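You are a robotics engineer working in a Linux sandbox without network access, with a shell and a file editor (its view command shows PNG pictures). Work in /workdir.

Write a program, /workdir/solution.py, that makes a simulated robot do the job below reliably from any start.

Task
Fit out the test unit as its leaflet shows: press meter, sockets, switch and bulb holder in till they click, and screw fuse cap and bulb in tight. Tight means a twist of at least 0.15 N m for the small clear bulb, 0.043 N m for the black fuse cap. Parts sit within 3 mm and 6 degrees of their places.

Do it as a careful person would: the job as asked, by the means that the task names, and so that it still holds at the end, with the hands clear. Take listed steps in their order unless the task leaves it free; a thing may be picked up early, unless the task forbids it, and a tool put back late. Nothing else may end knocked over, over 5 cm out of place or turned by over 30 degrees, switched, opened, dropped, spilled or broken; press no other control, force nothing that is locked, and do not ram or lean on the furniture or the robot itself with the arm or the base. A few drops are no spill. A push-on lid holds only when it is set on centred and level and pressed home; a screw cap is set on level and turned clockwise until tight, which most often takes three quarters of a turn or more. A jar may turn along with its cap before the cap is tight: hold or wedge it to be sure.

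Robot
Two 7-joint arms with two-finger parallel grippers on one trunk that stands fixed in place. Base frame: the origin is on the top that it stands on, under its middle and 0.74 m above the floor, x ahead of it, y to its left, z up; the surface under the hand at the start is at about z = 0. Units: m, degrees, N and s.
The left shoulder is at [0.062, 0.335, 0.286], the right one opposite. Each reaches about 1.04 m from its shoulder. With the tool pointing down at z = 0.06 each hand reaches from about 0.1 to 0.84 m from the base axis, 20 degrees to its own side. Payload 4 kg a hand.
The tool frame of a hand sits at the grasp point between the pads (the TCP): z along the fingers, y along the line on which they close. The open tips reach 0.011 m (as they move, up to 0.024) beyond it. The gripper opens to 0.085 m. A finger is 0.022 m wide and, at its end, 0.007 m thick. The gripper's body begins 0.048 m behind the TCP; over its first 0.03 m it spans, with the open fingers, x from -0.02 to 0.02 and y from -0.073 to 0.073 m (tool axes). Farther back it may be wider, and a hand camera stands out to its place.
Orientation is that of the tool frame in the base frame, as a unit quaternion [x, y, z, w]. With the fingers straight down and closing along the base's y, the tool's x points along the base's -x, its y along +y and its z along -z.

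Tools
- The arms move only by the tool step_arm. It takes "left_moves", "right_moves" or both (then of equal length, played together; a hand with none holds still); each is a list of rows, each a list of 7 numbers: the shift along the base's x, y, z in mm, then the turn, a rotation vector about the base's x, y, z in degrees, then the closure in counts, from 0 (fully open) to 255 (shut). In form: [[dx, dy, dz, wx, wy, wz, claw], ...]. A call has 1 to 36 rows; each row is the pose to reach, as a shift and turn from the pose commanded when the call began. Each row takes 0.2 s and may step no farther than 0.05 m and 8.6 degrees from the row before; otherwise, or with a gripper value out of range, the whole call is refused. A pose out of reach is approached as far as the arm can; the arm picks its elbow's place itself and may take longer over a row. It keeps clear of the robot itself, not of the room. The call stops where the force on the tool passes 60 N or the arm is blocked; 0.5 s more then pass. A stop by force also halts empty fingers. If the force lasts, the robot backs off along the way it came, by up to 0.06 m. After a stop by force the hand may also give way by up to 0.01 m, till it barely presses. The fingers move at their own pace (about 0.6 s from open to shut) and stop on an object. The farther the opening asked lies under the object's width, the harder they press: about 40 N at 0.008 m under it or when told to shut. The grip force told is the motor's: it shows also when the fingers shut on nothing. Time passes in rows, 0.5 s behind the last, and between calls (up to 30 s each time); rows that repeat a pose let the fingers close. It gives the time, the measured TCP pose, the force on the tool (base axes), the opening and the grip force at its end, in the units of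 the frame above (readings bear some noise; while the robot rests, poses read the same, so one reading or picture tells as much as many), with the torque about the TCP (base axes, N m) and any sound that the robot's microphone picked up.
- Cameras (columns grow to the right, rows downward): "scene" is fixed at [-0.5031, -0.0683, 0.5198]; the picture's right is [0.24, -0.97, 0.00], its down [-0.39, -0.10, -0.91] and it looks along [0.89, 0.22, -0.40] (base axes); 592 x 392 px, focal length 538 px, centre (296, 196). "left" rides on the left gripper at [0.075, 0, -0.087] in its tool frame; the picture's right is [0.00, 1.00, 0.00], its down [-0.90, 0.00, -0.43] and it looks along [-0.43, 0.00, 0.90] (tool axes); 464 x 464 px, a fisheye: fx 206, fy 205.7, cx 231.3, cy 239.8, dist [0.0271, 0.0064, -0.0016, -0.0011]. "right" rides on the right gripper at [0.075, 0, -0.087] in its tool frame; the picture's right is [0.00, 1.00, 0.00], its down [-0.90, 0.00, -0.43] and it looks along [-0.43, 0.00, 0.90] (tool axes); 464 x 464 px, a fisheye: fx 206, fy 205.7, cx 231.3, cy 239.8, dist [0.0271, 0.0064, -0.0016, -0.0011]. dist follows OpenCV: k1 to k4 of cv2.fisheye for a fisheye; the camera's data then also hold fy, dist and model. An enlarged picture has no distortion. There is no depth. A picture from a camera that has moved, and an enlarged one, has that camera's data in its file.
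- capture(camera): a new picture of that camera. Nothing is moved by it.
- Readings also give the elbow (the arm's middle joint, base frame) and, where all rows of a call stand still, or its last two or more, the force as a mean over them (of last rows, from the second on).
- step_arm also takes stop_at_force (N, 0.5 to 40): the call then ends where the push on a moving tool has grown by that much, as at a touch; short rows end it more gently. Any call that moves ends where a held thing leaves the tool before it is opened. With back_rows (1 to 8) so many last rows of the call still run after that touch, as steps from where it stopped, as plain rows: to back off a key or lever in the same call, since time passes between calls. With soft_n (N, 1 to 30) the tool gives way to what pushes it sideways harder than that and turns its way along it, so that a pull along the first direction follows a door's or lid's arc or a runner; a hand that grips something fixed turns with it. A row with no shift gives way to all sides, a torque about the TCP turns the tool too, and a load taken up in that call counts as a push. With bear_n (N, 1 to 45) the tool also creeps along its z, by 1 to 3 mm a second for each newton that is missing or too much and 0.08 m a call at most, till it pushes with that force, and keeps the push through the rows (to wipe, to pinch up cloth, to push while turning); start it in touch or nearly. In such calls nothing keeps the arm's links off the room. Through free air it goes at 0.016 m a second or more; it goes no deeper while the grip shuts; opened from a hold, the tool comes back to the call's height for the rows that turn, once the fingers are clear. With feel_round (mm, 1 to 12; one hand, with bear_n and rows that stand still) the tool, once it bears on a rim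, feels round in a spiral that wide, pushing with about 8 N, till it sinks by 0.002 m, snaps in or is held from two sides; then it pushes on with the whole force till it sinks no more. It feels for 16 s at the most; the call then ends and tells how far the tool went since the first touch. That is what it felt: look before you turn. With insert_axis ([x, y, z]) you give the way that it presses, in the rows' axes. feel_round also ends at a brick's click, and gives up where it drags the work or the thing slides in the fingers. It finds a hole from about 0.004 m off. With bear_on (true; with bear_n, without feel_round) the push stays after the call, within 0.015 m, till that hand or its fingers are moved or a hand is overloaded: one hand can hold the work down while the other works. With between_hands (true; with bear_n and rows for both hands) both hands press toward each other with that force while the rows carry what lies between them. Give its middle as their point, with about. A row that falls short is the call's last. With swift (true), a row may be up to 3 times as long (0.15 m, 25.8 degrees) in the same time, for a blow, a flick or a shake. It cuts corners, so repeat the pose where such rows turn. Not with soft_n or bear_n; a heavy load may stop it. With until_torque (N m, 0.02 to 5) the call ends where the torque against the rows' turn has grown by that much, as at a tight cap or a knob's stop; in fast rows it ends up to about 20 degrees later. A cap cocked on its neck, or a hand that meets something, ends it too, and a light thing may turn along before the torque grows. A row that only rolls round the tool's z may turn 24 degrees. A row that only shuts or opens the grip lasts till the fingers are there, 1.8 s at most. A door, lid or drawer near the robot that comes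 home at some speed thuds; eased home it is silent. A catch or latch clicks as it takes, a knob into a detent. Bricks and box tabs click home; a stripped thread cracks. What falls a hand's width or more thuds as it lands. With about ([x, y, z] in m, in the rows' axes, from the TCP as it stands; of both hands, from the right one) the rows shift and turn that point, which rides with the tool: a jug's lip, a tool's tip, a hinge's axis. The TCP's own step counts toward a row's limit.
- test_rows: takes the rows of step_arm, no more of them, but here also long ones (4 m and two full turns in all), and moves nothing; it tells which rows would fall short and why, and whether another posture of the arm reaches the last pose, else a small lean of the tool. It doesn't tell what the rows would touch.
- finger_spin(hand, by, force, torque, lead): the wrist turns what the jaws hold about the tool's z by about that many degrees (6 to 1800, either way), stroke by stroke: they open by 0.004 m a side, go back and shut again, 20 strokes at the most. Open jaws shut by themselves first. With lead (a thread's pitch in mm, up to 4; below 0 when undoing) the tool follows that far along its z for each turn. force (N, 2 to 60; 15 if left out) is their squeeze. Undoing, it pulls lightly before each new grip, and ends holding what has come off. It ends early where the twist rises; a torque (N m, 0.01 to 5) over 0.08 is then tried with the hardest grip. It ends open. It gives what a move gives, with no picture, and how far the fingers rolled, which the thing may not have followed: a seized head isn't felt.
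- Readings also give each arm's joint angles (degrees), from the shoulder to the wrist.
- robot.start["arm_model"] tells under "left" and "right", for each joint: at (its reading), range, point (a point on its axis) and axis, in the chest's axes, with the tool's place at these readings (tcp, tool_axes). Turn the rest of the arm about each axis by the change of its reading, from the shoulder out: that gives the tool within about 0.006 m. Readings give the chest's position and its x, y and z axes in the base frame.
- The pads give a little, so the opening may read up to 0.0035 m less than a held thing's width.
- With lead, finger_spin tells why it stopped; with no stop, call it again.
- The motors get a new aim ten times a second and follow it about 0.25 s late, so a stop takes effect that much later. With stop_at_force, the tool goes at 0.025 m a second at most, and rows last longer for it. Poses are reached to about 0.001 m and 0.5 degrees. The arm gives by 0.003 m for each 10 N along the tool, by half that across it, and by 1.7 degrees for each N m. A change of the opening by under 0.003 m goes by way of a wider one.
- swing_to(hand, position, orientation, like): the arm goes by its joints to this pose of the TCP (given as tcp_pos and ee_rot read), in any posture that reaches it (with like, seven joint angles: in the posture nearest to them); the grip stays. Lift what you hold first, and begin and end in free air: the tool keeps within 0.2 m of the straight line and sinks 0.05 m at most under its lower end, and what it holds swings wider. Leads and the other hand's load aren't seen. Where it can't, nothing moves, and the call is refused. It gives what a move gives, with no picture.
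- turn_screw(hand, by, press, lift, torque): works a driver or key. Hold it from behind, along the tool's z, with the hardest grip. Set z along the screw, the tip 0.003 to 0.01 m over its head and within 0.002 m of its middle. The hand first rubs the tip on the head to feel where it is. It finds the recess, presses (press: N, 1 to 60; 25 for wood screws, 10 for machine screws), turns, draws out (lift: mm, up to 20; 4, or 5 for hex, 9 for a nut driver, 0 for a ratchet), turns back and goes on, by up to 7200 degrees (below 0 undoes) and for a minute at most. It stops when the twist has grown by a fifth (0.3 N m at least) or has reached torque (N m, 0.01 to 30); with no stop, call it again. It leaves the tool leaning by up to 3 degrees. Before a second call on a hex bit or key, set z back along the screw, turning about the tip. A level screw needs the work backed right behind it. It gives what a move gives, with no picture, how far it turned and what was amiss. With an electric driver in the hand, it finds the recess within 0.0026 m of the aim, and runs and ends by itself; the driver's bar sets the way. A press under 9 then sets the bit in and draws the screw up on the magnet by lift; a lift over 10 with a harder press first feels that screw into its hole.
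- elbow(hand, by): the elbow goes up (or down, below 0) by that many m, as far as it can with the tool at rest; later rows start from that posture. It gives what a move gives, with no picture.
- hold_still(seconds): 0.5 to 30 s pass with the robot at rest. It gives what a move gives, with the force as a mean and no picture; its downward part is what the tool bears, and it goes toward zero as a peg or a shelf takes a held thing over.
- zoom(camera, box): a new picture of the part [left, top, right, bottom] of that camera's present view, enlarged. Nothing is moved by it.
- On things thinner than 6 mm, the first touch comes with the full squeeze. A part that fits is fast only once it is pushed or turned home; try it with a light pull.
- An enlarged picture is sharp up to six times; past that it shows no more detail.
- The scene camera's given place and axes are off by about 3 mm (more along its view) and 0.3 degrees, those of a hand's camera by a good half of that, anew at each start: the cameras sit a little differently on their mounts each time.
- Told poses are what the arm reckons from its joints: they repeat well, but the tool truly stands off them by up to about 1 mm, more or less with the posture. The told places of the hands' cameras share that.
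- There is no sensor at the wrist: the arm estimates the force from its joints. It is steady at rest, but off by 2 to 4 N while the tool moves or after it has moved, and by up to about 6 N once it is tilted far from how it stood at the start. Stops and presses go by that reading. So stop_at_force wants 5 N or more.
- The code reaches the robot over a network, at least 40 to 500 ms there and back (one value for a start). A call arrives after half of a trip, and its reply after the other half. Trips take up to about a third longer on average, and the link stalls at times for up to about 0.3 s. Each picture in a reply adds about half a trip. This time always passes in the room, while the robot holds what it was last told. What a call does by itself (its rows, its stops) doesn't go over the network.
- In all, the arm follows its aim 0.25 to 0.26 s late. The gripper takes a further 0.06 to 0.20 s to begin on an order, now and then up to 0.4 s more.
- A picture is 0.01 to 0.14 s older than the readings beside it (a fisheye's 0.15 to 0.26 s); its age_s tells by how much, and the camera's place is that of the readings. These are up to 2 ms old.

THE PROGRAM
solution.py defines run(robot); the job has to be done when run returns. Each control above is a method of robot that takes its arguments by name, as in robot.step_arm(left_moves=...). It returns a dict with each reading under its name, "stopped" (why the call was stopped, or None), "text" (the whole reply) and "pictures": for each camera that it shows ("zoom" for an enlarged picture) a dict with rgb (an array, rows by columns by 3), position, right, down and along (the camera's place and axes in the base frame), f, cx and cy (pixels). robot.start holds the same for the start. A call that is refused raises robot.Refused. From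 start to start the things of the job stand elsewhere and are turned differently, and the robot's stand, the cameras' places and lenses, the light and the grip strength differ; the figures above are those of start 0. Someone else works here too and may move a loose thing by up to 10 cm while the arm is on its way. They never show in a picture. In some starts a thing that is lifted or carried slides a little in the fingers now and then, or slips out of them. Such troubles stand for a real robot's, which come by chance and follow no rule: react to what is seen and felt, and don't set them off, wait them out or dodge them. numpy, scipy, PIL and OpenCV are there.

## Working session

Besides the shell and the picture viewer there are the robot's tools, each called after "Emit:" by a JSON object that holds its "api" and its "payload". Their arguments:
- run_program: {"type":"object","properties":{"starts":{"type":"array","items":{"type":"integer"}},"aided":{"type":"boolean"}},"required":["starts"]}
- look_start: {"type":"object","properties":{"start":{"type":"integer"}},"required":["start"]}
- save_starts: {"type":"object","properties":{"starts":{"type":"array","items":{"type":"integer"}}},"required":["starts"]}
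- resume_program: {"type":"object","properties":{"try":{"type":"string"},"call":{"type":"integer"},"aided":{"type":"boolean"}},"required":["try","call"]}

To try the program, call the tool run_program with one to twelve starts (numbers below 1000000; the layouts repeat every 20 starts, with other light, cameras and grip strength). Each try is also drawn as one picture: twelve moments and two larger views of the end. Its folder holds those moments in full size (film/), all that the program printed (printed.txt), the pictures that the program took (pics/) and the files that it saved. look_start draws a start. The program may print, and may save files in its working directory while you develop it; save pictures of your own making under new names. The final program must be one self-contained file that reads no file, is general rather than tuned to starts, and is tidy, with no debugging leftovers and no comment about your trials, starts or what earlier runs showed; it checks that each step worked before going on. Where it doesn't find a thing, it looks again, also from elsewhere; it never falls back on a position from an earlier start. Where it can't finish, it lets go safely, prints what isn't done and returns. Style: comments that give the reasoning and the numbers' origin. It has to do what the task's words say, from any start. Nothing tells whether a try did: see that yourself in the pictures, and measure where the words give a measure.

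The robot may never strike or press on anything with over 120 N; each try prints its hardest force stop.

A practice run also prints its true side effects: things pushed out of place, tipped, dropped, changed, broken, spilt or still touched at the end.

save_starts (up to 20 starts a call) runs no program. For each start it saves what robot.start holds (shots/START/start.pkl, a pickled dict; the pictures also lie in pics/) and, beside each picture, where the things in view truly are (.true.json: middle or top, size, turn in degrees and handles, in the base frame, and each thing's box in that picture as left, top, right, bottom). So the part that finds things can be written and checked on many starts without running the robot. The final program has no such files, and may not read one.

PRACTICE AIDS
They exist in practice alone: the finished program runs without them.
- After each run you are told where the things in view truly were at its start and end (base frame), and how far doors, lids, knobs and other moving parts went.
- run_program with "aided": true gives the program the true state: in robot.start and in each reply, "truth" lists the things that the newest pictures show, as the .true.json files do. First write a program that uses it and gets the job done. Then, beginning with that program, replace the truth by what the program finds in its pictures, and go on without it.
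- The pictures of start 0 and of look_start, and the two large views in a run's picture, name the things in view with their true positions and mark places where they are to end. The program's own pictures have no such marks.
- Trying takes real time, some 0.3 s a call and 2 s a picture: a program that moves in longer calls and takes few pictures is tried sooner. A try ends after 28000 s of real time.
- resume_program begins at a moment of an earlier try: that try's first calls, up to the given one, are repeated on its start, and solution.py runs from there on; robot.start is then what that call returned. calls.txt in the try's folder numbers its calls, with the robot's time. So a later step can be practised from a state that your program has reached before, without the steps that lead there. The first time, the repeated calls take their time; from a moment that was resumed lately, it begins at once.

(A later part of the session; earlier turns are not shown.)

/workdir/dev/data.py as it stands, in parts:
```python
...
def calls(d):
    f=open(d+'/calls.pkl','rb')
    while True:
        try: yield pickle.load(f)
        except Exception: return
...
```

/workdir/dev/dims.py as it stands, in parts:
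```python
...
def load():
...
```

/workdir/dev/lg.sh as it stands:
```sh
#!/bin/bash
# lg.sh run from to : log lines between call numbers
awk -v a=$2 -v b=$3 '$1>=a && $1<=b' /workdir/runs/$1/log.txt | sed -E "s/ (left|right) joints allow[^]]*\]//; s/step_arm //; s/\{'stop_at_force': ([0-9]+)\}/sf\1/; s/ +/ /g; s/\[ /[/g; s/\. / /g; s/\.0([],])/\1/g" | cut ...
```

Emit:
{"api": "run_program", "payload": {"starts": [45,54,53,52,58,46,47,51,43,56,42,57], "aided": true}}

```text
start 45: the program ran to its end; ended at 907 s after 233 calls; force stops 0; side effects: none; picture: runs/015_start45/film.png
truly, at the start (base frame, m): panel meter middle [0.409, 0.279, 0.015], turned -118.0 degrees; black socket module middle [0.272, 0.326, 0.015], turned -109.0 degrees; white socket module middle [0.237, 0.26, 0.015], turned -103.0 degrees; red switch module middle [0.456, 0.089, 0.013], turned 140.0 degrees; black fuse cap middle [0.24, 0.077, 0.017], turned -46.0 degrees; white bulb holder middle [0.464, -0.261, 0.019], turned -134.0 degrees; small clear bulb middle [0.406, -0.046, 0.019], turned -99.0 degrees; test unit leaflet middle [0.597, 0.053, 0.133], turned -86.0 degrees; bulb stand middle [0.42, -0.123, 0.013], turned -90.0 degrees
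truly, at the end (base frame, m): panel meter middle [0.394, 0.158, 0.051], turned -90.0 degrees; black socket module middle [0.326, 0.172, 0.051], turned -90.0 degrees; white socket module middle [0.326, 0.114, 0.051], turned -90.0 degrees; red switch module middle [0.326, 0.064, 0.055], turned 90.0 degrees; black fuse cap middle [0.326, 0.025, 0.057], turned -1.0 degrees; white bulb holder middle [0.392, 0.048, 0.063], turned -90.0 degrees; small clear bulb middle [0.406, -0.046, 0.019], turned -99.0 degrees; test unit leaflet middle [0.597, 0.053, 0.133], turned -86.0 degrees; bulb stand middle [0.42, -0.123, 0.013], turned -90.0 degrees
bulb holder: it slipped out of the fingers
bulb: no hand can get at it
bulb: no hand can get at it
bulb: no hand can get at it
bulb: no hand can get at it
bulb: no hand can get at it
bulb: no hand can get at it
bulb: no hand can get at it
bulb: no hand can get at it
bulb: no hand can get at it
bulb: no hand can get at it
bulb: no hand can get at it
bulb: no hand can get at it
Stopping: the bulb could not be fitted
Not fitted: bulb

start 54: the program ran to its end; ended at 629 s after 306 calls; force stops 0; side effects: none; picture: runs/015_start54/film.png
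truly, at the start (base frame, m): panel meter middle [0.117, 0.076, 0.015], turned 164.0 degrees; black socket module middle [0.415, 0.126, 0.015], turned -85.0 degrees; white socket module middle [0.314, -0.079, 0.015], turned 160.0 degrees; red switch module middle [0.064, -0.052, 0.013], turned -167.0 degrees; black fuse cap middle [0.244, 0.216, 0.017], turned 153.0 degrees; small clear bulb middle [0.13, -0.071, 0.037], turned 148.0 degrees; test unit leaflet middle [0.435, -0.15, 0.133], turned -135.0 degrees; bulb stand middle [0.139, -0.172, 0.013], turned -135.0 degrees
truly, at the end (base frame, m): panel meter middle [0.32, 0.045, 0.051], turned -135.0 degrees; black socket module middle [0.281, 0.103, 0.051], turned -135.0 degrees; white socket module middle [0.24, 0.062, 0.051], turned -135.0 degrees; red switch module middle [0.205, 0.027, 0.055], turned -136.0 degrees; black fuse cap middle [0.511, 0.291, 0.008], turned 126.0 degrees; white bulb holder middle [-0.061, -0.146, 0.019], turned -75.0 degrees; small clear bulb middle [0.13, -0.071, 0.037], turned 148.0 degrees; test unit leaflet middle [0.435, -0.15, 0.133], turned -135.0 degrees
meter: it is no longer where it was seen
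fuse cap: it has slid in the fingers
fuse cap: it is no longer where it was seen
fuse cap: it is no longer where it was seen
Stopping: the fuse cap could not be fitted
Not fitted: fuse cap, bulb holder, bulb

start 53: the program ran to its end; ended at 528 s after 201 calls; force stops 0; side effects: none; picture: runs/015_start53/film.png
truly, at the start (base frame, m): panel meter middle [0.249, 0.239, 0.015], turned -23.0 degrees; black socket module middle [0.72, 0.259, 0.015], turned 151.0 degrees; white socket module middle [0.487, 0.303, 0.015], turned 100.0 degrees; red switch module middle [0.18, 0.093, 0.013], turned 35.0 degrees; black fuse cap middle [0.226, 0.049, 0.017], turned -119.0 degrees; white bulb holder middle [0.165, 0.163, 0.019], turned -117.0 degrees; small clear bulb middle [0.344, -0.012, 0.037], turned 168.0 degrees; test unit leaflet middle [0.537, -0.03, 0.133], turned -134.0 degrees; bulb stand middle [0.245, -0.066, 0.013], turned -135.0 degrees
truly, at the end (base frame, m): panel meter middle [0.426, 0.151, 0.051], turned -135.0 degrees; black socket module middle [0.387, 0.209, 0.051], turned 45.0 degrees; white socket module middle [0.346, 0.168, 0.051], turned 45.0 degrees; red switch module middle [0.311, 0.133, 0.055], turned 45.0 degrees; black fuse cap middle [0.284, 0.105, 0.057], turned -163.0 degrees; white bulb holder middle [0.346, 0.075, 0.063], turned -136.0 degrees; small clear bulb middle [0.346, 0.075, 0.097], turned 171.0 degrees; test unit leaflet middle [0.537, -0.03, 0.133], turned -134.0 degrees; bulb stand middle [0.245, -0.066, 0.013], turned -135.0 degrees
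All parts are fitted.

start 52: the program ran to its end; ended at 669 s after 222 calls; force stops 0; side effects: none; picture: runs/015_start52/film.png
truly, at the start (base frame, m): panel meter middle [0.544, 0.302, 0.015], turned 107.0 degrees; black socket module middle [0.275, 0.307, 0.015], turned 96.0 degrees; white socket module middle [0.326, 0.367, 0.015], turned -166.0 degrees; red switch module middle [0.142, 0.204, 0.013], turned -16.0 degrees; black fuse cap middle [0.108, -0.203, 0.017], turned 50.0 degrees; white bulb holder middle [0.211, 0.181, 0.019], turned -58.0 degrees; small clear bulb middle [0.135, -0.01, 0.037], turned 147.0 degrees; test unit leaflet middle [0.474, -0.097, 0.133], turned -136.0 degrees; bulb stand middle [0.21, -0.101, 0.013], turned -135.0 degrees
truly, at the end (base frame, m): panel meter middle [0.39, 0.116, 0.051], turned -135.0 degrees; black socket module middle [0.352, 0.174, 0.051], turned 45.0 degrees; white socket module middle [0.311, 0.133, 0.051], turned -135.0 degrees; red switch module middle [0.276, 0.098, 0.055], turned 46.0 degrees; black fuse cap middle [0.248, 0.07, 0.057], turned 156.0 degrees; white bulb holder middle [0.311, 0.04, 0.063], turned -135.0 degrees; small clear bulb middle [0.311, 0.04, 0.097], turned 179.0 degrees; test unit leaflet middle [0.474, -0.097, 0.133], turned -136.0 degrees; bulb stand middle [0.21, -0.101, 0.013], turned -135.0 degrees
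switch: it is no longer where it was seen
switch: the hand was stopped on its way (None)
All parts are fitted.

start 58: the program ran to its end; ended at 584 s after 227 calls; force stops 0; side effects: none; picture: runs/015_start58/film.png
truly, at the start (base frame, m): panel meter middle [0.476, 0.443, 0.015], turned 113.0 degrees; black socket module middle [0.407, 0.363, 0.015], turned -140.0 degrees; white socket module middle [0.301, 0.322, 0.015], turned -51.0 degrees; red switch module middle [0.045, 0.097, 0.013], turned -98.0 degrees; black fuse cap middle [0.202, 0.227, 0.017], turned 85.0 degrees; white bulb holder middle [0.109, 0.126, 0.019], turned -172.0 degrees; small clear bulb middle [0.379, 0.079, 0.037], turned -30.0 degrees; test unit leaflet middle [0.501, 0.003, 0.133], turned -135.0 degrees; bulb stand middle [0.21, -0.03, 0.013], turned -135.0 degrees
truly, at the end (base frame, m): panel meter middle [0.39, 0.187, 0.051], turned -135.0 degrees; black socket module middle [0.352, 0.245, 0.051], turned -135.0 degrees; white socket module middle [0.311, 0.204, 0.051], turned -135.0 degrees; red switch module middle [0.276, 0.168, 0.055], turned -135.0 degrees; black fuse cap middle [0.248, 0.141, 0.057], turned 57.0 degrees; white bulb holder middle [0.311, 0.11, 0.063], turned 135.0 degrees; small clear bulb middle [0.311, 0.11, 0.097], turned -117.0 degrees; test unit leaflet middle [0.501, 0.003, 0.133], turned -135.0 degrees; bulb stand middle [0.21, -0.03, 0.013], turned -135.0 degrees
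switch: it is no longer where it was seen
bulb: it has slid in the fingers
All parts are fitted.

start 46: the program ran to its end; ended at 537 s after 192 calls; force stops 0; side effects: none; picture: runs/015_start46/film.png
truly, at the start (base frame, m): panel meter middle [0.394, 0.014, 0.015], turned -118.0 degrees; black socket module middle [0.497, 0.28, 0.015], turned 60.0 degrees; white socket module middle [0.565, 0.197, 0.015], turned -138.0 degrees; red switch module middle [0.287, 0.212, 0.013], turned 90.0 degrees; black fuse cap middle [0.151, -0.046, 0.017], turned -62.0 degrees; white bulb holder middle [0.154, 0.077, 0.019], turned -132.0 degrees; small clear bulb middle [0.216, 0.218, 0.037], turned 44.0 degrees; test unit leaflet middle [0.508, -0.075, 0.133], turned -136.0 degrees; bulb stand middle [0.21, -0.101, 0.013], turned -135.0 degrees
truly, at the end (base frame, m): panel meter middle [0.39, 0.116, 0.051], turned -135.0 degrees; black socket module middle [0.352, 0.174, 0.051], turned 45.0 degrees; white socket module middle [0.311, 0.133, 0.051], turned -135.0 degrees; red switch module middle [0.276, 0.098, 0.055], turned 44.0 degrees; black fuse cap middle [0.248, 0.07, 0.057], turned 33.0 degrees; white bulb holder middle [0.311, 0.04, 0.063], turned -45.0 degrees; small clear bulb middle [0.311, 0.04, 0.097], turned 30.0 degrees; test unit leaflet middle [0.508, -0.075, 0.133], turned -136.0 degrees; bulb stand middle [0.21, -0.101, 0.013], turned -135.0 degrees
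All parts are fitted.

start 47: the program ran to its end; ended at 912 s after 339 calls; force stops 0; side effects: none; picture: runs/015_start47/film.png
truly, at the start (base frame, m): panel meter middle [0.365, 0.388, 0.015], turned 100.0 degrees; black socket module middle [0.251, 0.253, 0.015], turned -27.0 degrees; white socket module middle [0.529, 0.404, 0.015], turned 172.0 degrees; red switch module middle [0.082, -0.027, 0.013], turned -166.0 degrees; black fuse cap middle [0.157, 0.069, 0.017], turned 138.0 degrees; white bulb holder middle [0.217, 0.024, 0.019], turned 161.0 degrees; small clear bulb middle [0.11, 0.135, 0.037], turned -137.0 degrees; test unit leaflet middle [0.466, 0.003, 0.133], turned -140.0 degrees; bulb stand middle [0.175, -0.066, 0.013], turned -135.0 degrees
truly, at the end (base frame, m): panel meter middle [0.355, 0.151, 0.051], turned -135.0 degrees; black socket module middle [0.317, 0.209, 0.051], turned 45.0 degrees; white socket module middle [0.276, 0.168, 0.051], turned 45.0 degrees; red switch module middle [0.24, 0.133, 0.055], turned -137.0 degrees; black fuse cap middle [0.213, 0.105, 0.057], turned -117.0 degrees; white bulb holder middle [0.276, 0.075, 0.063], turned -135.0 degrees; small clear bulb middle [0.276, 0.075, 0.097], turned -166.0 degrees; test unit leaflet middle [0.466, 0.003, 0.133], turned -140.0 degrees; bulb stand middle [0.175, -0.066, 0.013], turned -135.0 degrees
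black socket: the hand was stopped on its way (stopped in row 7 (right hand): the held thing left the tool; the commanded pose is now the measured one)
black socket: the hand was stopped on its way (stopped in row 14 (left hand): the held thing left the tool; the commanded pose is now the measured one)
All parts are fitted.

start 51: the program ran to its end; ended at 435 s after 165 calls; force stops 0; side effects: none; picture: runs/015_start51/film.png
truly, at the start (base frame, m): panel meter middle [0.213, 0.201, 0.015], turned -43.0 degrees; black socket module middle [0.374, 0.263, 0.015], turned -90.0 degrees; white socket module middle [0.458, 0.247, 0.015], turned -161.0 degrees; red switch module middle [0.372, -0.24, 0.013], turned -139.0 degrees; black fuse cap middle [0.399, -0.196, 0.017], turned 170.0 degrees; white bulb holder middle [0.184, 0.051, 0.019], turned 39.0 degrees; small clear bulb middle [0.24, -0.072, 0.037], turned 37.0 degrees; bulb stand middle [0.42, -0.123, 0.013], turned -90.0 degrees; test unit leaflet middle [0.614, 0.102, 0.133], turned -90.0 degrees
truly, at the end (base frame, m): panel meter middle [0.394, 0.158, 0.051], turned -90.0 degrees; black socket module middle [0.326, 0.172, 0.051], turned -90.0 degrees; white socket module middle [0.326, 0.114, 0.051], turned -90.0 degrees; red switch module middle [0.326, 0.064, 0.055], turned -90.0 degrees; black fuse cap middle [0.326, 0.025, 0.057], turned 140.0 degrees; white bulb holder middle [0.392, 0.048, 0.063], turned 0.0 degrees; small clear bulb middle [0.392, 0.048, 0.097], turned 24.0 degrees; bulb stand middle [0.42, -0.123, 0.013], turned -90.0 degrees; test unit leaflet middle [0.614, 0.102, 0.133], turned -90.0 degrees
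All parts are fitted.

start 43: the program ran to its end; ended at 581 s after 217 calls; force stops 0; side effects: none; picture: runs/015_start43/film.png
truly, at the start (base frame, m): panel meter middle [0.424, 0.505, 0.015], turned -103.0 degrees; black socket module middle [0.511, 0.266, 0.015], turned 56.0 degrees; white socket module middle [0.599, 0.332, 0.015], turned -113.0 degrees; red switch module middle [0.077, 0.07, 0.013], turned 110.0 degrees; black fuse cap middle [0.272, 0.031, 0.017], turned 95.0 degrees; white bulb holder middle [0.097, 0.202, 0.019], turned -85.0 degrees; small clear bulb middle [0.125, 0.125, 0.037], turned -70.0 degrees; test unit leaflet middle [0.506, 0.016, 0.133], turned -134.0 degrees; bulb stand middle [0.21, -0.03, 0.013], turned -135.0 degrees
truly, at the end (base frame, m): panel meter middle [0.39, 0.187, 0.051], turned -135.0 degrees; black socket module middle [0.352, 0.245, 0.051], turned 45.0 degrees; white socket module middle [0.311, 0.204, 0.051], turned -135.0 degrees; red switch module middle [0.276, 0.168, 0.055], turned -135.0 degrees; black fuse cap middle [0.248, 0.141, 0.057], turned 125.0 degrees; white bulb holder middle [0.311, 0.11, 0.063], turned 134.0 degrees; small clear bulb middle [0.311, 0.11, 0.097], turned -85.0 degrees; test unit leaflet middle [0.506, 0.016, 0.133], turned -134.0 degrees; bulb stand middle [0.21, -0.03, 0.013], turned -135.0 degrees
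All parts are fitted.

start 56: the program ran to its end; ended at 677 s after 303 calls; force stops 0; side effects: none; picture: runs/015_start56/film.png
truly, at the start (base frame, m): panel meter middle [0.491, 0.274, 0.015], turned -150.0 degrees; black socket module middle [0.59, 0.336, 0.015], turned -33.0 degrees; white socket module middle [0.278, 0.243, 0.015], turned 64.0 degrees; red switch module middle [0.11, 0.165, 0.013], turned 152.0 degrees; black fuse cap middle [0.085, -0.069, 0.017], turned -69.0 degrees; white bulb holder middle [0.216, 0.193, 0.019], turned -13.0 degrees; small clear bulb middle [0.157, -0.002, 0.037], turned 40.0 degrees; test unit leaflet middle [0.562, -0.007, 0.133], turned -132.0 degrees; bulb stand middle [0.21, -0.101, 0.013], turned -135.0 degrees
truly, at the end (base frame, m): panel meter middle [0.39, 0.116, 0.051], turned -135.0 degrees; black socket module middle [0.352, 0.174, 0.051], turned -135.0 degrees; white socket module middle [0.311, 0.133, 0.051], turned 45.0 degrees; red switch module middle [0.276, 0.098, 0.055], turned 45.0 degrees; black fuse cap middle [0.12, 0.11, 0.017], turned 2.0 degrees; white bulb holder middle [0.216, 0.193, 0.019], turned -13.0 degrees; small clear bulb middle [0.157, -0.002, 0.037], turned 40.0 degrees; test unit leaflet middle [0.562, -0.007, 0.133], turned -132.0 degrees; bulb stand middle [0.21, -0.103, 0.013], turned -135.0 degrees
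fuse cap: it has slid in the fingers
fuse cap: it has slid in the fingers
fuse cap: it is no longer where it was seen
fuse cap: it is no longer where it was seen
Stopping: the fuse cap could not be fitted
Not fitted: fuse cap, bulb holder, bulb

start 42: the program ran to its end; ended at 894 s after 322 calls; force stops 0; side effects: none; picture: runs/015_start42/film.png
truly, at the start (base frame, m): panel meter middle [0.364, 0.392, 0.015], turned 126.0 degrees; black socket module middle [0.477, 0.311, 0.015], turned -85.0 degrees; white socket module middle [0.192, 0.144, 0.015], turned 174.0 degrees; red switch module middle [0.351, 0.039, 0.013], turned -52.0 degrees; black fuse cap middle [0.366, -0.08, 0.017], turned 45.0 degrees; white bulb holder middle [0.169, 0.079, 0.019], turned -174.0 degrees; small clear bulb middle [0.293, 0.0, 0.037], turned -173.0 degrees; bulb stand middle [0.42, -0.023, 0.013], turned -90.0 degrees; test unit leaflet middle [0.614, 0.202, 0.133], turned -90.0 degrees
truly, at the end (base frame, m): panel meter middle [0.394, 0.258, 0.051], turned -90.0 degrees; black socket module middle [0.326, 0.272, 0.051], turned -90.0 degrees; white socket module middle [0.326, 0.214, 0.051], turned -90.0 degrees; red switch module middle [0.326, 0.164, 0.055], turned -90.0 degrees; black fuse cap middle [0.326, 0.125, 0.057], turned 47.0 degrees; white bulb holder middle [0.392, 0.148, 0.063], turned 180.0 degrees; small clear bulb middle [0.392, 0.148, 0.097], turned 76.0 degrees; bulb stand middle [0.424, -0.019, 0.013], turned -92.0 degrees; test unit leaflet middle [0.614, 0.202, 0.133], turned -90.0 degrees
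white socket: it is no longer where it was seen
fuse cap: it has slid in the fingers
fuse cap: it is no longer where it was seen
fuse cap: it is no longer where it was seen
All parts are fitted.

start 57: the program ran to its end; ended at 493 s after 170 calls; force stops 0; side effects: none; picture: runs/015_start57/film.png
truly, at the start (base frame, m): panel meter middle [0.286, -0.107, 0.015], turned 51.0 degrees; black socket module middle [0.416, 0.201, 0.015], turned 80.0 degrees; white socket module middle [0.353, 0.318, 0.015], turned 60.0 degrees; red switch module middle [0.408, 0.058, 0.013], turned -136.0 degrees; black fuse cap middle [0.108, 0.047, 0.017], turned -9.0 degrees; white bulb holder middle [0.282, 0.203, 0.019], turned -41.0 degrees; small clear bulb middle [0.187, -0.206, 0.037], turned -139.0 degrees; test unit leaflet middle [0.435, -0.15, 0.133], turned -135.0 degrees; bulb stand middle [0.139, -0.172, 0.013], turned -135.0 degrees
truly, at the end (base frame, m): panel meter middle [0.32, 0.045, 0.051], turned -135.0 degrees; black socket module middle [0.281, 0.103, 0.051], turned 45.0 degrees; white socket module middle [0.24, 0.062, 0.051], turned 45.0 degrees; red switch module middle [0.205, 0.027, 0.055], turned -135.0 degrees; black fuse cap middle [0.177, -0.001, 0.057], turned 7.0 degrees; white bulb holder middle [0.24, -0.031, 0.063], turned -45.0 degrees; small clear bulb middle [0.24, -0.031, 0.097], turned -123.0 degrees; test unit leaflet middle [0.435, -0.15, 0.133], turned -135.0 degrees
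All parts are fitted.
```

```bash
cd /workdir; for s in 45 54 58 47 56 42 52; do echo == $s; grep -E "MOVE|SETBACK|held " runs/015_start$s/log.txt | sed -E 's/ +/ /g; s/\[ /[/g; s/\. / /g; s/\.0([],])/\1/g' | cut -c1-150 | awk '/MOVE/{print $1,$2,$3,$4,$5,$6,$7,$8; next} {print}' | uniq -f2 | head -40; done
```

```text
== 45
21 t57 MOVE meter right -> unit [393.1,
30 t79 held [1.2 -0 2.6 0 0.1 -0.1] shares [0.99, 0.98, 0.44, 0.98, 0.98] true[-0 -1 -2.] tilt 0
41 t100 MOVE black socket right -> unit
50 t120 held [0.8 0.1 0.1 0.1 -0.2 0.1] shares [0.98, 0.98, 0.53, 0.98, 0.98] true[-0 -1 -1.] tilt 0
61 t140 MOVE white socket right -> unit
69 t158 held [0.2 0.1 0.8 -0 -0.1 -0 ] shares [0.9, 0.91, 0.91, 0.91, 0.91] true[-0 -1 -1.] tilt 0
81 t178 MOVE switch right -> table [150,
96 t229 MOVE switch right -> unit [325.2,
105 t249 held [-1.3 0.8 -0.4 0.1 -0.7 0.1] shares [0.84, 0.81, 0.81, 0.61, 0.66] true[1 1 -1.] tilt 0
116 t271 MOVE fuse cap right -> unit
125 t292 held [0.9 -0.4 0.5 0.2 -0.3 0 ] shares [0.84, 0.76, 0.52, 0.55, 0.54] true[1 0 -0.] tilt 1
138 t377 MOVE bulb holder right -> unit
145 t399  step_arm r 7 [462.4 -261.5 101.6] F [0.9 -1.7 -0.4] w 0.0 16.7 q [16 29 10 111 -8 40 -1] stopped in row 7 (right hand): the held thing left 
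145 t399 SETBACK it slipped out of the fingers
152 t409 MOVE bulb holder right -> unit
160 t429 held [0.5 -0 0.8 -0 0.3 -0 ] shares [0.73, 0.72, 0.59, 0.73, 0.73] true[-0 -0 -1.] tilt 0
164 t438  step_arm r 4 {'bear_n': 8, 'feel_round': 3, 'insert_axis': [0, 0, -1]} [391.6 47 85.7] F [0 -1.8 0.6] w 38.8 20.9 q [44 40 -7 92 6 48 6] the
175 t452 SETBACK no hand can get at it
232 t870 SETBACK the bulb could not be fitted
== 54
25 t59 MOVE meter right -> unit [319,
31 t69 SETBACK it is no longer where it was seen
37 t78 MOVE meter right -> unit [319,
45 t94 held [0 -2 -0.3 -0 0.1 0.2] shares [1, 1, 0.66, 0.36, 1] true[1 2 -2.] tilt 0
57 t109 MOVE black socket right -> unit
66 t128 held [0.8 -0.5 -0 -0.1 0.1 0.5] shares [0.99, 0.99, 0.44, 0.99, 0.99] true[0 -0 -1.] tilt 0
78 t143 MOVE white socket right -> unit
86 t159 held [-1.4 -0.3 -0.2 -0.2 0.1 0.8] shares [0.9, 0.9, 0.9, 0.3, 0.9] true[0 -0 -1.] tilt 1
97 t175 MOVE switch left -> table [465,
115 t221 MOVE switch left -> unit [205,
124 t236 held [-0.4 -0 -0.5 0 -0.6 -0.8] shares [0.83, 0.81, 0.41, 0.81, 0.81] true[1 -0 -1.] tilt 1
135 t251 MOVE fuse cap right -> unit
147 t276 held [-4.1 -0.8 -2.4 -0.1 -12.8 -0.3] shares [0.8, 0.8, 0.9, 0.79, 0.78] true[1 -0 -3.] tilt 1
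148 t276 SETBACK it has slid in the fingers
157 t293 SETBACK it is no longer where it was seen
160 t299 MOVE fuse cap right -> table
191 t364 MOVE fuse cap left -> stand
198 t388 SETBACK it is no longer where it was seen
206 t406 MOVE fuse cap left -> table
305 t626 SETBACK the fuse cap could not be fitted
== 58
32 t80 MOVE meter left -> unit [389.5,
41 t104 held [0.7 0.2 0.1 -0.1 0.2 -0.1] shares [0.98, 0.98, 0.98, 0.98, 0.98] true[-1 -1 -2.] tilt 0
52 t119 MOVE black socket left -> unit
61 t134 held [-0 -0.6 -0.3 -0.1 0 0 ] shares [0.97, 0.97, 0.97, 0.52, 0.97] true[-1 -0 -1.] tilt 0
72 t150 MOVE white socket right -> unit
84 t177 held [-2.5 0.4 -0.4 0.1 0.2 -0.2] shares [0.92, 0.92, 0.92, 0.28, 0.28] true[0 -1 -2.] tilt 0
88 t186  step_arm r 4 {'bear_n': 8, 'feel_round': 3, 'insert_axis': [0, 0, -1]} [312.4 205.5 81.1] F [2.9 1 1.4] w 38.7 30.6 q [64 50 -1 71 1 58 -20] 
96 t196 MOVE switch right -> unit [275.5,
102 t206 SETBACK it is no longer where it was seen
108 t213 MOVE switch right -> table [240,
122 t242 MOVE switch right -> unit [275.5,
130 t257 held [-1.2 0 -0.6 0.2 -1.5 -0.8] shares [1, 1, 1, 0.55, 1] true[-0 -1 -2.] tilt 1
141 t272 MOVE fuse cap right -> unit
150 t287 held [-0.4 -0.6 0 -0.2 -0.4 -0 ] shares [0.78, 0.73, 0.84, 0.51, 0.44] true[0 -1 -1.] tilt 1
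162 t370 MOVE bulb holder right -> unit
171 t387 held [-0.8 0 0.2 -0.1 0.3 0.3] shares [0.69, 0.69, 0.69, 0.69, 0.34] true[-0 -1 -1.] tilt 0
183 t404 MOVE bulb right -> unit [308.5,
193 t425 held [-1.7 -1 0.2 0.2 -0 0 ] shares [0.65, 0.65, 0.65, 0.35, 0.41] true[-0 -1 0.] tilt 1
194 t425 SETBACK it has slid in the fingers
196 t428 held [-0.1 0.3 0.8 0.3 -0.1 -0 ] shares [0.72, 0.72, 0.72, 0.72, 0.72] true[-0 0 -1.] tilt 1
205 t443 MOVE bulb right -> unit [310.7,
213 t461 held [0.2 -0 -0.7 -0.4 0.3 -0 ] shares [0.64, 0.66, 0.66, 0.66, 0.46] true[0 -0 0.] tilt 1
== 47
32 t86 MOVE meter left -> unit [354.8,
44 t119 held [1 -0.7 0.1 -0.1 -0.1 0 ] shares [0.98, 0.98, 0.98, 0.98, 0.98] true[-0 -0 -2.] tilt 0
56 t136 MOVE black socket right -> unit
67 t164  step_arm r 17 [267.3 241.8 130.3] F [-1 -1 0.5] w 0.0 25.1 q [62 51 -18 63 15 68 46] stopped in row 7 (right hand): the held thing left the t
67 t164 SETBACK the hand was stopped on its way (stopped in row 7 (right hand): the held thing left the tool; the commanded pose is now the measured o
74 t173 MOVE black socket right -> table
90 t215 MOVE black socket left -> table
111 t275 MOVE black socket left -> unit
119 t295  step_arm l 21 [278.3 56.9 150.1] F [-2.6 -1.4 -1.7] w 0.0 21.7 q [60 18 11 118 -5 44 -35] stopped in row 14 (left hand): the held thing left
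119 t295 SETBACK the hand was stopped on its way (stopped in row 14 (left hand): the held thing left the tool; the commanded pose is now the measured 
151 t370 MOVE black socket right -> table
170 t427 MOVE black socket left -> table
190 t482 MOVE black socket left -> unit
201 t506 held [1 -0.8 0 0 -0.3 0 ] shares [0.98, 0.98, 0.48, 0.98, 0.98] true[-0 -1 -2.] tilt 0
212 t522 MOVE white socket left -> unit
222 t544 held [-0.8 -1.2 0.1 -0.1 -0.2 0.1] shares [0.91, 0.92, 0.92, 0.43, 0.92] true[-1 -0 -1.] tilt 0
233 t558 MOVE switch left -> table [510,
250 t593 MOVE switch left -> unit [240.7,
259 t611 held [0.6 -1.5 -0.1 0.1 -0.2 -1.7] shares [0.85, 0.83, 0.83, 0.84, 0.84] true[-1 -0 -2.] tilt 2
271 t625 MOVE fuse cap left -> unit
281 t645 held [0.2 -1.5 0.6 -0.1 -0.2 0 ] shares [0.78, 0.79, 0.52, 0.78, 0.77] true[-1 -1 -1.] tilt 1
295 t726 MOVE bulb holder left -> unit
305 t748 held [0.2 -0.8 0.3 -0.1 0.3 -0 ] shares [0.67, 0.67, 0.67, 0.67, 0.39] true[-1 -1 -1.] tilt 0
316 t763 MOVE bulb right -> unit [276.5,
328 t792 held [-0.2 0.3 0.6 -0.3 -0.2 0 ] shares [0.59, 0.59, 0.58, 0.59, 0.45] true[-0 -1 -0.] tilt 1
== 56
32 t80 MOVE meter left -> unit [390,
44 t116 held [0.2 -0.6 -0.4 0 0.4 0.7] shares [0.95, 0.96, 0.96, 0.96, 0.96] true[-1 -0 -2.] tilt 0
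55 t131 MOVE black socket left -> unit
65 t150 held [-0.3 -0.8 -0.5 -0.1 0.1 0.1] shares [0.96, 0.96, 0.96, 0.55, 0.56] true[-1 -1 -2.] tilt 0
77 t164 MOVE white socket right -> unit
89 t194 held [0.2 0.2 -0.1 0 -0.3 0 ] shares [0.91, 0.91, 0.91, 0.91, 0.91] true[-0 -0 -2.] tilt 0
100 t208 MOVE switch right -> unit [275.4,
110 t227 held [-1.4 0.3 -0.9 -0.1 -0.8 0.4] shares [1, 1, 1, 0.35, 1] true[-1 -0 -2.] tilt 0
122 t243 MOVE fuse cap right -> unit
131 t260 held [-5.1 -0.1 -4 0 -14.2 0 ] shares [0.64, 0.68, 0.93, 0.34, 0.36] true[0 0 -4.] tilt 3
132 t260 SETBACK it has slid in the fingers
135 t265 held [6.2 2.4 3.7 -0.7 14.1 0.1] shares [0.7, 0.8, 0.37, 0.74, 0.76] true[-1 2 -1.] tilt 15
144 t278 MOVE fuse cap right -> unit
153 t296 held [-6.7 -0.1 -3.6 0 -14.8 0.1] shares [0.77, 0.84, 0.92, 0.29, 0.43] true[0 1 -4.] tilt 0
154 t296 SETBACK it has slid in the fingers
157 t302 held [1.3 1.8 0.2 0.1 -0.1 0.5] shares [0.67, 0.75, 0.39, 0.76, 0.76] true[0 1 -4.] tilt 15
161 t322 SETBACK it didn't go into its hole
170 t339 SETBACK it is no longer where it was seen
174 t345 MOVE fuse cap right -> table
298 t660 MOVE fuse cap right -> stand
302 t672 SETBACK it is no longer where it was seen
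302 t672 SETBACK the fuse cap could not be fitted
== 42
33 t86 MOVE meter left -> unit [393.6,
43 t109 held [0.1 0 -0.2 -0 -0 0.1] shares [0.98, 0.98, 0.98, 0.58, 0.48] true[0 -1 -1.] tilt 0
55 t128 MOVE black socket left -> unit
64 t145 held [0.2 -0.6 0.4 0 -0 -0.3] shares [0.96, 0.96, 0.96, 0.96, 0.96] true[-1 -1 -2.] tilt 0
76 t162 MOVE white socket right -> unit
82 t181 SETBACK it is no longer where it was seen
88 t189 MOVE white socket right -> unit
97 t209 held [0.2 -1.1 -0.2 0 0 -0.2] shares [0.88, 0.88, 0.88, 0.4, 0.88] true[1 -1 -1.] tilt 1
110 t227 MOVE switch right -> unit [325.9,
119 t245 held [0.5 0.5 -0.1 0.1 -0.4 -0.2] shares [0.82, 0.81, 0.76, 0.81, 0.81] true[-1 1 -1.] tilt 1
132 t262 MOVE fuse cap right -> unit
141 t281 held [-5.1 -0.4 -3.5 -0.1 -14.2 -0.1] shares [0.82, 0.83, 0.96, 0.47, 0.57] true[0 -0 -4.] tilt 0
142 t281 SETBACK it has slid in the fingers
144 t285 held [0.2 -0.5 -0.1 -0 0.1 -0.1] shares [0.87, 0.89, 0.89, 0.25, 0.75] true[1 1 -3.] tilt 14
148 t299  step_arm r 4 {'bear_n': 8, 'feel_round': 3, 'insert_axis': [0, 0, -1]} [422.5 -0.2 62.3] F [-0.4 1.7 4.8] w 15.7 27.7 q [26 38 -16 109 3 23 
148 t299 SETBACK it didn't go into its hole
159 t315 SETBACK it is no longer where it was seen
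162 t325 MOVE fuse cap right -> stand
174 t351 held [-0.1 0.7 -0.1 0 0.1 0.5] shares [0.38, 0.26, 0.44, 0.41, 0.36] true[-10 7 5.] tilt 97
183 t365 MOVE fuse cap right -> table
186 t406 SETBACK it is no longer where it was seen
239 t526 MOVE fuse cap left -> table
260 t592 MOVE fuse cap left -> unit
269 t611 held [-0.2 -0.2 -0 -0.3 -0 -0 ] shares [0.67, 0.73, 0.73, 0.39, 0.45] true[-1 0 -1.] tilt 3
282 t705 MOVE bulb holder left -> unit
291 t726 held [0.2 -1.2 0.6 -0.1 0.6 0.2] shares [0.66, 0.66, 0.66, 0.62, 0.42] true[-1 -0 -1.] tilt 0
302 t743 MOVE bulb left -> unit [394.2,
311 t764 held [0.1 -0.5 -0.2 -0.5 -0 0 ] shares [0.59, 0.67, 0.67, 0.67, 0.66] true[-1 -1 0.] tilt 2
== 52
26 t78 MOVE meter left -> unit [390.7,
38 t112 held [0 1 -0 0.1 0.1 -0 ] shares [0.97, 0.97, 0.97, 0.97, 0.5] true[-3 -1 -1.] tilt 0
50 t130 MOVE black socket right -> unit
62 t165 held [-0.7 0.1 -0.2 -0 0 -0 ] shares [0.97, 0.97, 0.97, 0.97, 0.97] true[-1 -1 -2.] tilt 0
73 t184 MOVE white socket left -> unit
85 t214 held [-0.1 -0.1 0.2 0.1 0.1 -0.2] shares [0.83, 0.84, 0.83, 0.46, 0.52] true[-3 -1 -1.] tilt 1
97 t235 MOVE switch right -> unit [277.9,
104 t258 SETBACK it is no longer where it was seen
109 t265 MOVE switch right -> unit [277.9,
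111 t273 SETBACK the hand was stopped on its way (None)
115 t275 MOVE switch right -> unit [277.9,
123 t295 held [1.5 -0.5 -0 0 -0.6 1.3] shares [0.96, 0.97, 0.97, 0.97, 0.97] true[2 -2 -2.] tilt 0
134 t313 MOVE fuse cap left -> stand
148 t350 held [0.2 -0.8 0.1 0.1 -0.3 0.5] shares [0.87, 0.94, 0.58, 0.55, 0.55] true[-2 1 -1.] tilt 1
157 t365 MOVE fuse cap left -> unit
165 t384 held [0.2 -0.2 0.2 -0 -0.4 -0 ] shares [0.84, 0.85, 0.88, 0.36, 0.86] true[-3 1 -1.] tilt 1
179 t470 MOVE bulb holder right -> unit
191 t504 held [-1.2 1.4 -0.2 0 0.6 0.3] shares [0.68, 0.68, 0.68, 0.67, 0.34] true[-0 1 -1.] tilt 0
202 t524 MOVE bulb right -> unit [312.3,
211 t545 held [0.1 -0.3 0 0.4 -0.1 -0 ] shares [0.62, 0.64, 0.64, 0.65, 0.42] true[-0 1 -0.] tilt 1
```

```bash
cd /workdir && cat dev/data.py dev/replay.py; python - <<'E'
import pickle
f=open('runs/015_start45/calls.pkl','rb')
L=[]
try:
    while 1: L.append(pickle.load(f))
except EOFError: pass
for i in range(24,33):
    n,k,r=L[i]; print(i,n,list(r.get('pictures',{})),[t for t in (r.get('truth') or []) if 'meter' in t['name']])
E
```

```text
exec(open('/workdir/dev/core.py').read())
import os,re
def calls(d):
    f=open(d+'/calls.pkl','rb')
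    while True:
        try: yield pickle.load(f)
        except Exception: return
class One:
    Refused=Still.Refused
    def zoom(s,**k): return s.r
    def capture(s,**k): return s.r
RUNS=sorted(glob.glob('/workdir/runs/01[23]_start*'),key=lambda d:int(d.split('start')[-1]))
def shots(d):
    """yields (tag, bench with true poses, arm, view)"""
    s=int(d.split('start')[-1]); b=true_bench(s); o=One()
    tags=['cal left','cal right','wide','unit']+['far '+t.name for t in b.loose()]+[x+t.name for t in b.parts for x in ('near ','wide ')]
    if s==34: b.parts[5].pose=b.parts[5].pose@pose(yaw=-75)
    for name,k,r in calls(d):
        if name=='start': o.start=r; b.arms=[Arm(o,'right'),Arm(o,'left')]
        elif 'left_tcp_pos' in r:
            for a in b.arms: a.reading=r
        else:
            b.arm=a=b.arms[k['camera']=='left']; o.r=r; tag=tags.pop(0)
            if tag.startswith('cal'): a.calibrate()
            yield tag,b,a,a.view(list(r['pictures'].values())[0])
# replay.py run call... : re-runs the run's own solution.py on its recorded replies; draws the best fits made at these calls
import sys,pickle,glob,numpy as np,cv2
d='/workdir/runs/'+sys.argv[1]; want=[int(a) for a in sys.argv[2:]]
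C={}; exec(open('/workdir/dev/data.py').read(),C)
G={}; exec(compile(open(d+'/solution.py').read(),d+'/solution.py','exec'),G); G['_Rec'].out='/tmp/replay.log'; open('/tmp/replay.log','w')
class Done(BaseException): pass
class Replay:
    class Refused(Exception): pass
    def __init__(s): s.it=C['calls'](d); s.start=next(s.it)[2]
    def __getattr__(s,name):
        def call(**k):
            if G['_Rec'].n>max(want): raise Done()
            n,_,r=next(s.it); assert n==name,(n,name,G['_Rec'].n)
            if isinstance(r,str): raise s.Refused(r)
            return r
        return call
best={}; f0=G['fit']
def fit(t,v,o,*a,**k):
    r=f0(t,v,o,*a,**k); n=G['_Rec'].n
    if n in want and r[1]>=best.get(n,(-1,))[0]: best[n]=(r[1],v,t.at(r[0]),[x.at(x.pose) for x in o])
    if DUMP and not v.fisheye and sys._getframe(1).f_code.co_name=='refine' and r[1]>.35: keep.append((t.name,r[0],dict(v.__dict__,rgb=v.rgb.astype(np.uint8)),[(x.name,x.pose,round(2*abs(x.solids[0].corners[:,1]).min()) if x.name=='hand' else 0) for x in o]))
    return r
import os
DUMP=os.environ.get('DUMP'); keep=[]
G['fit']=fit
try: G['run'](Replay(),False)
except Done: pass
if DUMP: pickle.dump(keep,open(f'/tmp/keep_{sys.argv[1]}.pkl','wb')); sys.exit()
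C['visible_outline']=G['visible_outline']
C['grid']([C['draw'](v,[t],o,f'{n} {t.name} {s:.2f}') for n,(s,v,t,o) in best.items()],3)
24 zoom ['zoom'] [{'name': 'panel meter', 'centre': [0.409, 0.279, 0.015], 'size': [0.055, 0.043, 0.029], 'yaw': -118.0, 'tilt': 0, 'foot_top_z': [0.0, 0.029]}]
25 step_arm [] [{'name': 'panel meter', 'centre': [0.409, 0.279, 0.015], 'size': [0.055, 0.043, 0.029], 'yaw': -118.0, 'tilt': 0, 'foot_top_z': [0.0, 0.029]}]
26 zoom ['zoom'] [{'name': 'panel meter', 'centre': [0.409, 0.279, 0.015], 'size': [0.055, 0.043, 0.029], 'yaw': -118.0, 'tilt': 0, 'foot_top_z': [0.0, 0.029]}]
27 step_arm [] [{'name': 'panel meter', 'centre': [0.409, 0.279, 0.015], 'size': [0.055, 0.043, 0.029], 'yaw': -118.0, 'tilt': 0, 'foot_top_z': [0.0, 0.029]}]
28 step_arm [] [{'name': 'panel meter', 'centre': [0.409, 0.28, 0.06], 'size': [0.055, 0.043, 0.029], 'yaw': -118.0, 'tilt': 0, 'foot_top_z': [0.046, 0.075]}]
29 step_arm [] [{'name': 'panel meter', 'centre': [0.393, 0.157, 0.097], 'size': [0.055, 0.043, 0.029], 'yaw': -90.0, 'tilt': 0, 'foot_top_z': [0.083, 0.112]}]
30 zoom ['zoom'] [{'name': 'panel meter', 'centre': [0.393, 0.158, 0.097], 'size': [0.055, 0.043, 0.029], 'yaw': -90.0, 'tilt': 0, 'foot_top_z': [0.082, 0.112]}]
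31 zoom ['zoom'] [{'name': 'panel meter', 'centre': [0.393, 0.158, 0.097], 'size': [0.055, 0.043, 0.029], 'yaw': -90.0, 'tilt': 0, 'foot_top_z': [0.082, 0.112]}]
32 step_arm [] [{'name': 'panel meter', 'centre': [0.394, 0.157, 0.075], 'size': [0.055, 0.043, 0.029], 'yaw': -90.0, 'tilt': 0, 'foot_top_z': [0.061, 0.09]}]
```

```bash
cd /workdir && dev/lg.sh 015_start56 161 232 175
```

```text
161 t322  r 4 {'bear_n': 8, 'feel_round': 3, 'insert_axis': [0, 0, -1]} [225.1 -79.1 67.4] F [0 2.1 10 ] w 15.6 41.3 q [96 28 32 137 3 16 -83] the right tool went since the fi
161 t322 SETBACK it didn't go into its hole
162 t323  r 3 [225.3 -81.5 87.9] F [1.2 -1.3 2.8] w 15.6 42.0 q [98 24 34 135 4 22 -84]
163 t327  r 18 [492.4 210.5 88.5] F [0.1 -2 2.3] w 15.6 41.7 q [47 54 -6 64 3 48 9]
164 t329  r 4 [490.3 210.1 58.3] F [0.3 -2 0.8] w 15.6 41.2 q [48 56 -6 67 3 43 9]
165 t333  r 19 sf7 [490.4 210.2 41.7] F [-0.3 -3.9 4.5] w 15.6 42.1 q [48 57 -6 67 3 41 9]
166 t334  r 2 [490.2 210.1 39.6] F [1.9 -2.4 2.3] w 28.4 0.1 q [48 57 -6 67 3 42 9]
167 t336  r 5 [489.7 210.2 88.7] F [0.5 -0.5 0.4] w 28.4 0.1 q [48 54 -6 65 3 47 9]
167 t336 look at [495 215 14.]
168 t339  r 11 [292.7 216.9 117.6] F [3.1 -2.4 -0.3] w 28.4 0.1 q [61 49 -13 68 11 64 26]
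169 t339 rec [495 215 17.] fuse cap 0.10 [471.9, 195.8, 0.1, 0.3, 0, 0]
169 t339 rec [495 215 17.] fuse cap 0.77 [501.1, 180.8, 3.4, 152.4, 79.8, -1.3]
170 t339 scan puzzles [] missing []
170 t339 SETBACK it is no longer where it was seen
170 t339 look at [489 187 6.]
171 t344  r 8 [332.2 58.7 109.6] F [0.6 -0.3 0.8] w 28.4 0.1 q [39 38 -24 96 19 50 68]
172 t345  elbow r {'by': 0.03187474341421478} [333.1 59.4 109 ] F [2 0.9 -0.5] w 28.4 0.0 q [48 36 -11 96 9 48 78] right hand out of reach, approached as far as the arm can: r
173 t345 rec [486 188 6.] fuse cap 0.36 [456.4, 181.3, 0.1, 0.4, 0, -0]
173 t345 rec [486 188 6.] fuse cap 0.71 [477.6, 191, 33.7, -179.2, 0, 180]
174 t345 scan puzzles [] missing []
174 t345 MOVE fuse cap right -> table [120, 110, 33.3, -29.2, 0, 180] grasp 0.0 w 17/28 src 3.6 tgt 1.1 [-0, -0, 7.7, -105, -0, 180]
175 t365  r 22 [437.7 154.3 129.9] F [-0.5 1.3 0.7] w 28.4 0.0 q [64 52 28 63 -23 71 -53]
176 t367  r 10 [477.8 191 71.6] F [1.8 0.9 -0.8] w 28.4 0.0 q [64 64 37 48 -34 76 -110]
177 t369  elbow r {'by': 0.036873623167852254} [478 190.9 71.6] F [0 0.5 -1.5] w 28.4 0.1 q [54 62 8 48 -7 71 -122]
178 t369 refine fuse cap True 0.75 [3.1 -2.5 0.3 -0 0 -0 ] true[-1 4 -0.] tilt 180
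179 t372  r 10 sf7 [480.1 188 25.9] F [0.7 0.3 -0.7] w 28.4 0.0 q [54 65 8 50 -8 66 -122]
180 t372 refine fuse cap True 0.69 [-0.3 0.5 -0.2 0.1 -0 0.2] true[-0 3 0.] tilt 180
181 t374  r 2 [480.1 188.1 26.2] F [0.2 0.2 -0.4] w 16.3 41.7 q [54 65 8 50 -8 66 -122]
182 t375  r 5 [480.5 188.7 71.2] F [0.4 -0.5 -1.7] w 16.3 41.5 q [54 62 8 47 -7 71 -122]
183 t380  r 22 [137.2 113.2 129.5] F [0 1.9 -0.8] w 16.3 42.1 q [61 34 -29 100 20 51 -30]
184 t382  r 3 [119.9 109.9 70.1] F [0.1 1 1.6] w 16.3 41.5 q [64 40 -27 104 26 42 -30]
185 t383  elbow r {'by': 0.035717551258505065} [119.8 110.1 70.6] F [-1.5 1.3 -0.2] w 16.3 41.7 q [73 37 -13 105 13 40 -18] right hand out of reach, approached as far as the a
186 t384  r 3 [120.1 110.4 40.5] F [0.3 -0.6 1.5] w 16.3 41.8 q [74 40 -12 106 14 34 -19]
187 t389  r 19 sf7 [119.9 111 25.3] F [-0.7 0.2 2.3] w 16.3 41.9 q [74 42 -12 107 15 32 -20] stopped in row 19 (right hand): the force on the tool changed by as much as was as
188 t390  r 2 [119.9 111 25.2] F [-1 0.4 1.6] w 28.7 0.1 q [74 42 -12 107 15 32 -20]
189 t392  r 5 [120.5 110.9 71.1] F [0.6 -0.3 -1.1] w 28.7 0.0 q [73 37 -14 105 13 39 -18]
189 t392 look at [120 110 19.]
190 t395  r 10 [323.8 111.5 122.7] F [1.8 -1 -0.1] w 28.7 0.1 q [49 40 -16 87 13 55 11]
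191 t395 rec [120 110 16.] fuse cap 0.71 [118.7, 107, 33.8, -29.9, 0, 180]
191 t395 rec [120 110 16.] fuse cap 0.75 [100.9, 99.8, 2.6, 22, 70, 1]
192 t395 scan puzzles [] missing []
192 t395 MOVE fuse cap right -> table [120, 110, 33.3, -29.9, 0, 180] grasp 0.0 w 17/28 src 1.1 tgt 1.1 [-0, 0, 7.7, -105, 0, 180]
193 t411  r 10 [118.4 107.3 70.7] F [1.8 -1.6 1.3] w 28.7 0.1 q [72 37 -14 106 14 39 -19]
194 t411 refine fuse cap True 0.79 [-0.2 0.2 -0.2 -0 0 0.4] true[1 -0 0.] tilt 180
195 t414  r 10 sf7 [118.4 106.4 25.7] F [-1.6 1.2 -0.7] w 28.7 0.0 q [74 42 -12 107 15 32 -20]
196 t414 refine fuse cap True 0.75 [-0.1 -0.1 -0 -0 0.1 0.5] true[1 -0 0.] tilt 180
197 t415  r 2 [118.5 106.4 25.9] F [-0.4 0.7 -1.6] w 16.0 41.7 q [74 42 -12 107 15 32 -20]
198 t417  r 5 [118.2 107.1 70.8] F [0.5 -1.2 -1 ] w 16.0 41.4 q [72 37 -15 106 14 39 -19]
199 t418  r 5 [120.1 110.5 70.3] F [-0.4 -0.6 1 ] w 16.0 42.0 q [72 38 -14 105 14 40 -19]
200 t419  r 3 [119.8 109.4 41.2] F [0.2 -0.4 0.6] w 16.0 41.9 q [73 40 -13 107 15 34 -21]
201 t424  r 20 sf7 [119.8 109.4 25.6] F [-1.7 -0.2 0.3] w 16.0 41.6 q [74 42 -12 107 15 32 -21] stopped in row 20 (right hand): the force on the tool changed by as much as was
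202 t425  r 2 [119.8 109.4 25.6] F [-0.8 -0.1 -0.1] w 28.7 0.0 q [73 42 -12 107 15 32 -21]
203 t427  r 5 [120.3 109.7 71.4] F [0 -1.1 -0.8] w 28.7 0.0 q [72 37 -15 105 14 39 -20]
203 t427 look at [120 110 19.]
204 t430  r 10 [277 -19.4 122.9] F [0.1 -1.2 -0.6] w 28.7 0.0 q [49 25 -7 114 5 41 -19]
205 t430 rec [120 110 16.] fuse cap 0.68 [120.9, 109.6, 33.7, -31.2, 0, 180]
205 t430 rec [120 110 16.] fuse cap 0.71 [99.9, 117.6, 8.7, -18.8, 86.5, 2.2]
206 t430 scan puzzles [] missing []
206 t430 MOVE fuse cap right -> table [120, 110, 33.3, -31.2, 0, 180] grasp 0.0 w 17/28 src 1.1 tgt 1.1 [-0, 0, 7.7, -105, 0, 180]
207 t445  r 10 [121.1 109.7 70.5] F [0 -1.4 -0.5] w 28.7 0.1 q [72 37 -15 105 14 40 -21]
208 t445 refine fuse cap True 0.79 [-1.3 0.9 -0.1 -0 0.1 0.2] true[0 -0 0.] tilt 180
209 t447  r 10 sf7 [119.9 110.1 25.6] F [1.6 0.1 0 ] w 28.7 0.0 q [74 42 -13 106 16 34 -23]
210 t447 refine fuse cap True 0.74 [-0.3 -0.1 -0.1 0 0.1 0.5] true[1 -0 0.] tilt 180
211 t449  r 2 [120 110.1 25.8] F [1.2 0.3 0.1] w 16.3 41.6 q [74 42 -13 106 16 33 -23]
212 t451  r 5 [119.1 110.6 70.7] F [1.3 0 -3.4] w 16.3 41.8 q [72 38 -15 104 14 40 -21]
213 t452  r 5 [119.7 109.9 69.9] F [-1.2 -1.8 2.7] w 16.3 42.0 q [72 37 -15 105 14 39 -21]
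214 t453  r 3 [120.3 109.8 40.7] F [1.1 -0.5 1.1] w 16.3 42.2 q [73 41 -13 106 16 36 -23]
215 t458  r 20 sf7 [119.5 109.4 25.4] F [0.4 -2 0.1] w 16.3 41.2 q [74 42 -13 106 16 33 -24] stopped in row 20 (right hand): the force on the tool changed by as much as was as
216 t459  r 2 [119.5 109.4 25.4] F [0.4 -1.8 -1 ] w 28.7 0.1 q [74 42 -13 106 16 33 -24]
217 t461  r 5 [119.7 109.9 71.2] F [0.5 0.4 -1.4] w 28.7 0.0 q [72 37 -15 105 14 40 -22]
217 t461 look at [120 110 19.]
218 t464  r 10 [275.4 242.1 123.3] F [1.2 -1.9 -0.7] w 28.7 0.0 q [58 53 -27 62 23 70 37]
219 t465  elbow r {'by': 0.0379953461023} [275.1 241.9 123.6] F [2 -1.1 -1.4] w 28.7 0.0 q [66 50 -6 63 5 67 48] right hand out of reach, approached as far as the arm can: row
220 t465 rec [120 110 16.] fuse cap 0.75 [118.7, 108.9, 33.8, -30.5, 0, 180]
220 t465 rec [120 110 16.] fuse cap 0.75 [118.5, 108.7, 33.6, 179.4, -0, -180]
221 t465 scan puzzles [] missing []
221 t465 MOVE fuse cap right -> table [120, 110, 33.3, -30.5, 0, 180] grasp 0.0 w 17/28 src 1.1 tgt 1.1 [-0, 0, 7.7, -105, 0, 180]
222 t478  r 10 [118.8 109.1 70.9] F [-0.2 -1.4 0.4] w 28.7 0.1 q [85 36 4 106 -4 39 -5]
223 t478 refine fuse cap True 0.78 [0.3 0.5 0.2 -0 0 0.1] true[1 -0 -0.] tilt 180
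224 t480  r 9 sf7 [119 109.4 25.7] F [1 -0.2 1.3] w 28.7 0.1 q [84 41 3 107 -4 32 -4]
225 t480 refine fuse cap True 0.71 [0.5 0.2 -0.5 -0 0.1 0.7] true[1 -1 0.] tilt 180
226 t482  r 2 [119 109.5 25.9] F [0.8 0 1.9] w 16.3 41.5 q [84 41 3 107 -4 32 -4]
227 t484  r 5 [119.1 109.2 71 ] F [1.8 -0.1 -1.3] w 16.3 41.6 q [84 36 3 106 -3 39 -5]
228 t485  r 5 [119.9 109.8 70 ] F [-1.2 1.1 -0.1] w 16.3 41.7 q [85 36 5 106 -4 38 -4]
229 t486  r 3 [119.9 109.6 40.4] F [1.7 -0.3 1 ] w 16.3 41.6 q [85 39 4 107 -4 34 -4]
230 t491  r 19 sf7 [119.5 110.3 25.5] F [1.4 -1.4 0.7] w 16.3 41.6 q [85 41 4 107 -5 32 -4] stopped in row 19 (right hand): the force on the tool changed by as much as was ask
231 t492  r 2 [119.5 110.3 25.4] F [1.2 -1.3 0.1] w 28.7 0.1 q [85 41 4 107 -5 32 -4]
232 t494  r 5 [120.3 109.5 70.9] F [1.3 -0.7 -0.8] w 28.7 0.1 q [85 36 4 106 -4 39 -5]
232 t494 look at [120 110 19.]
```

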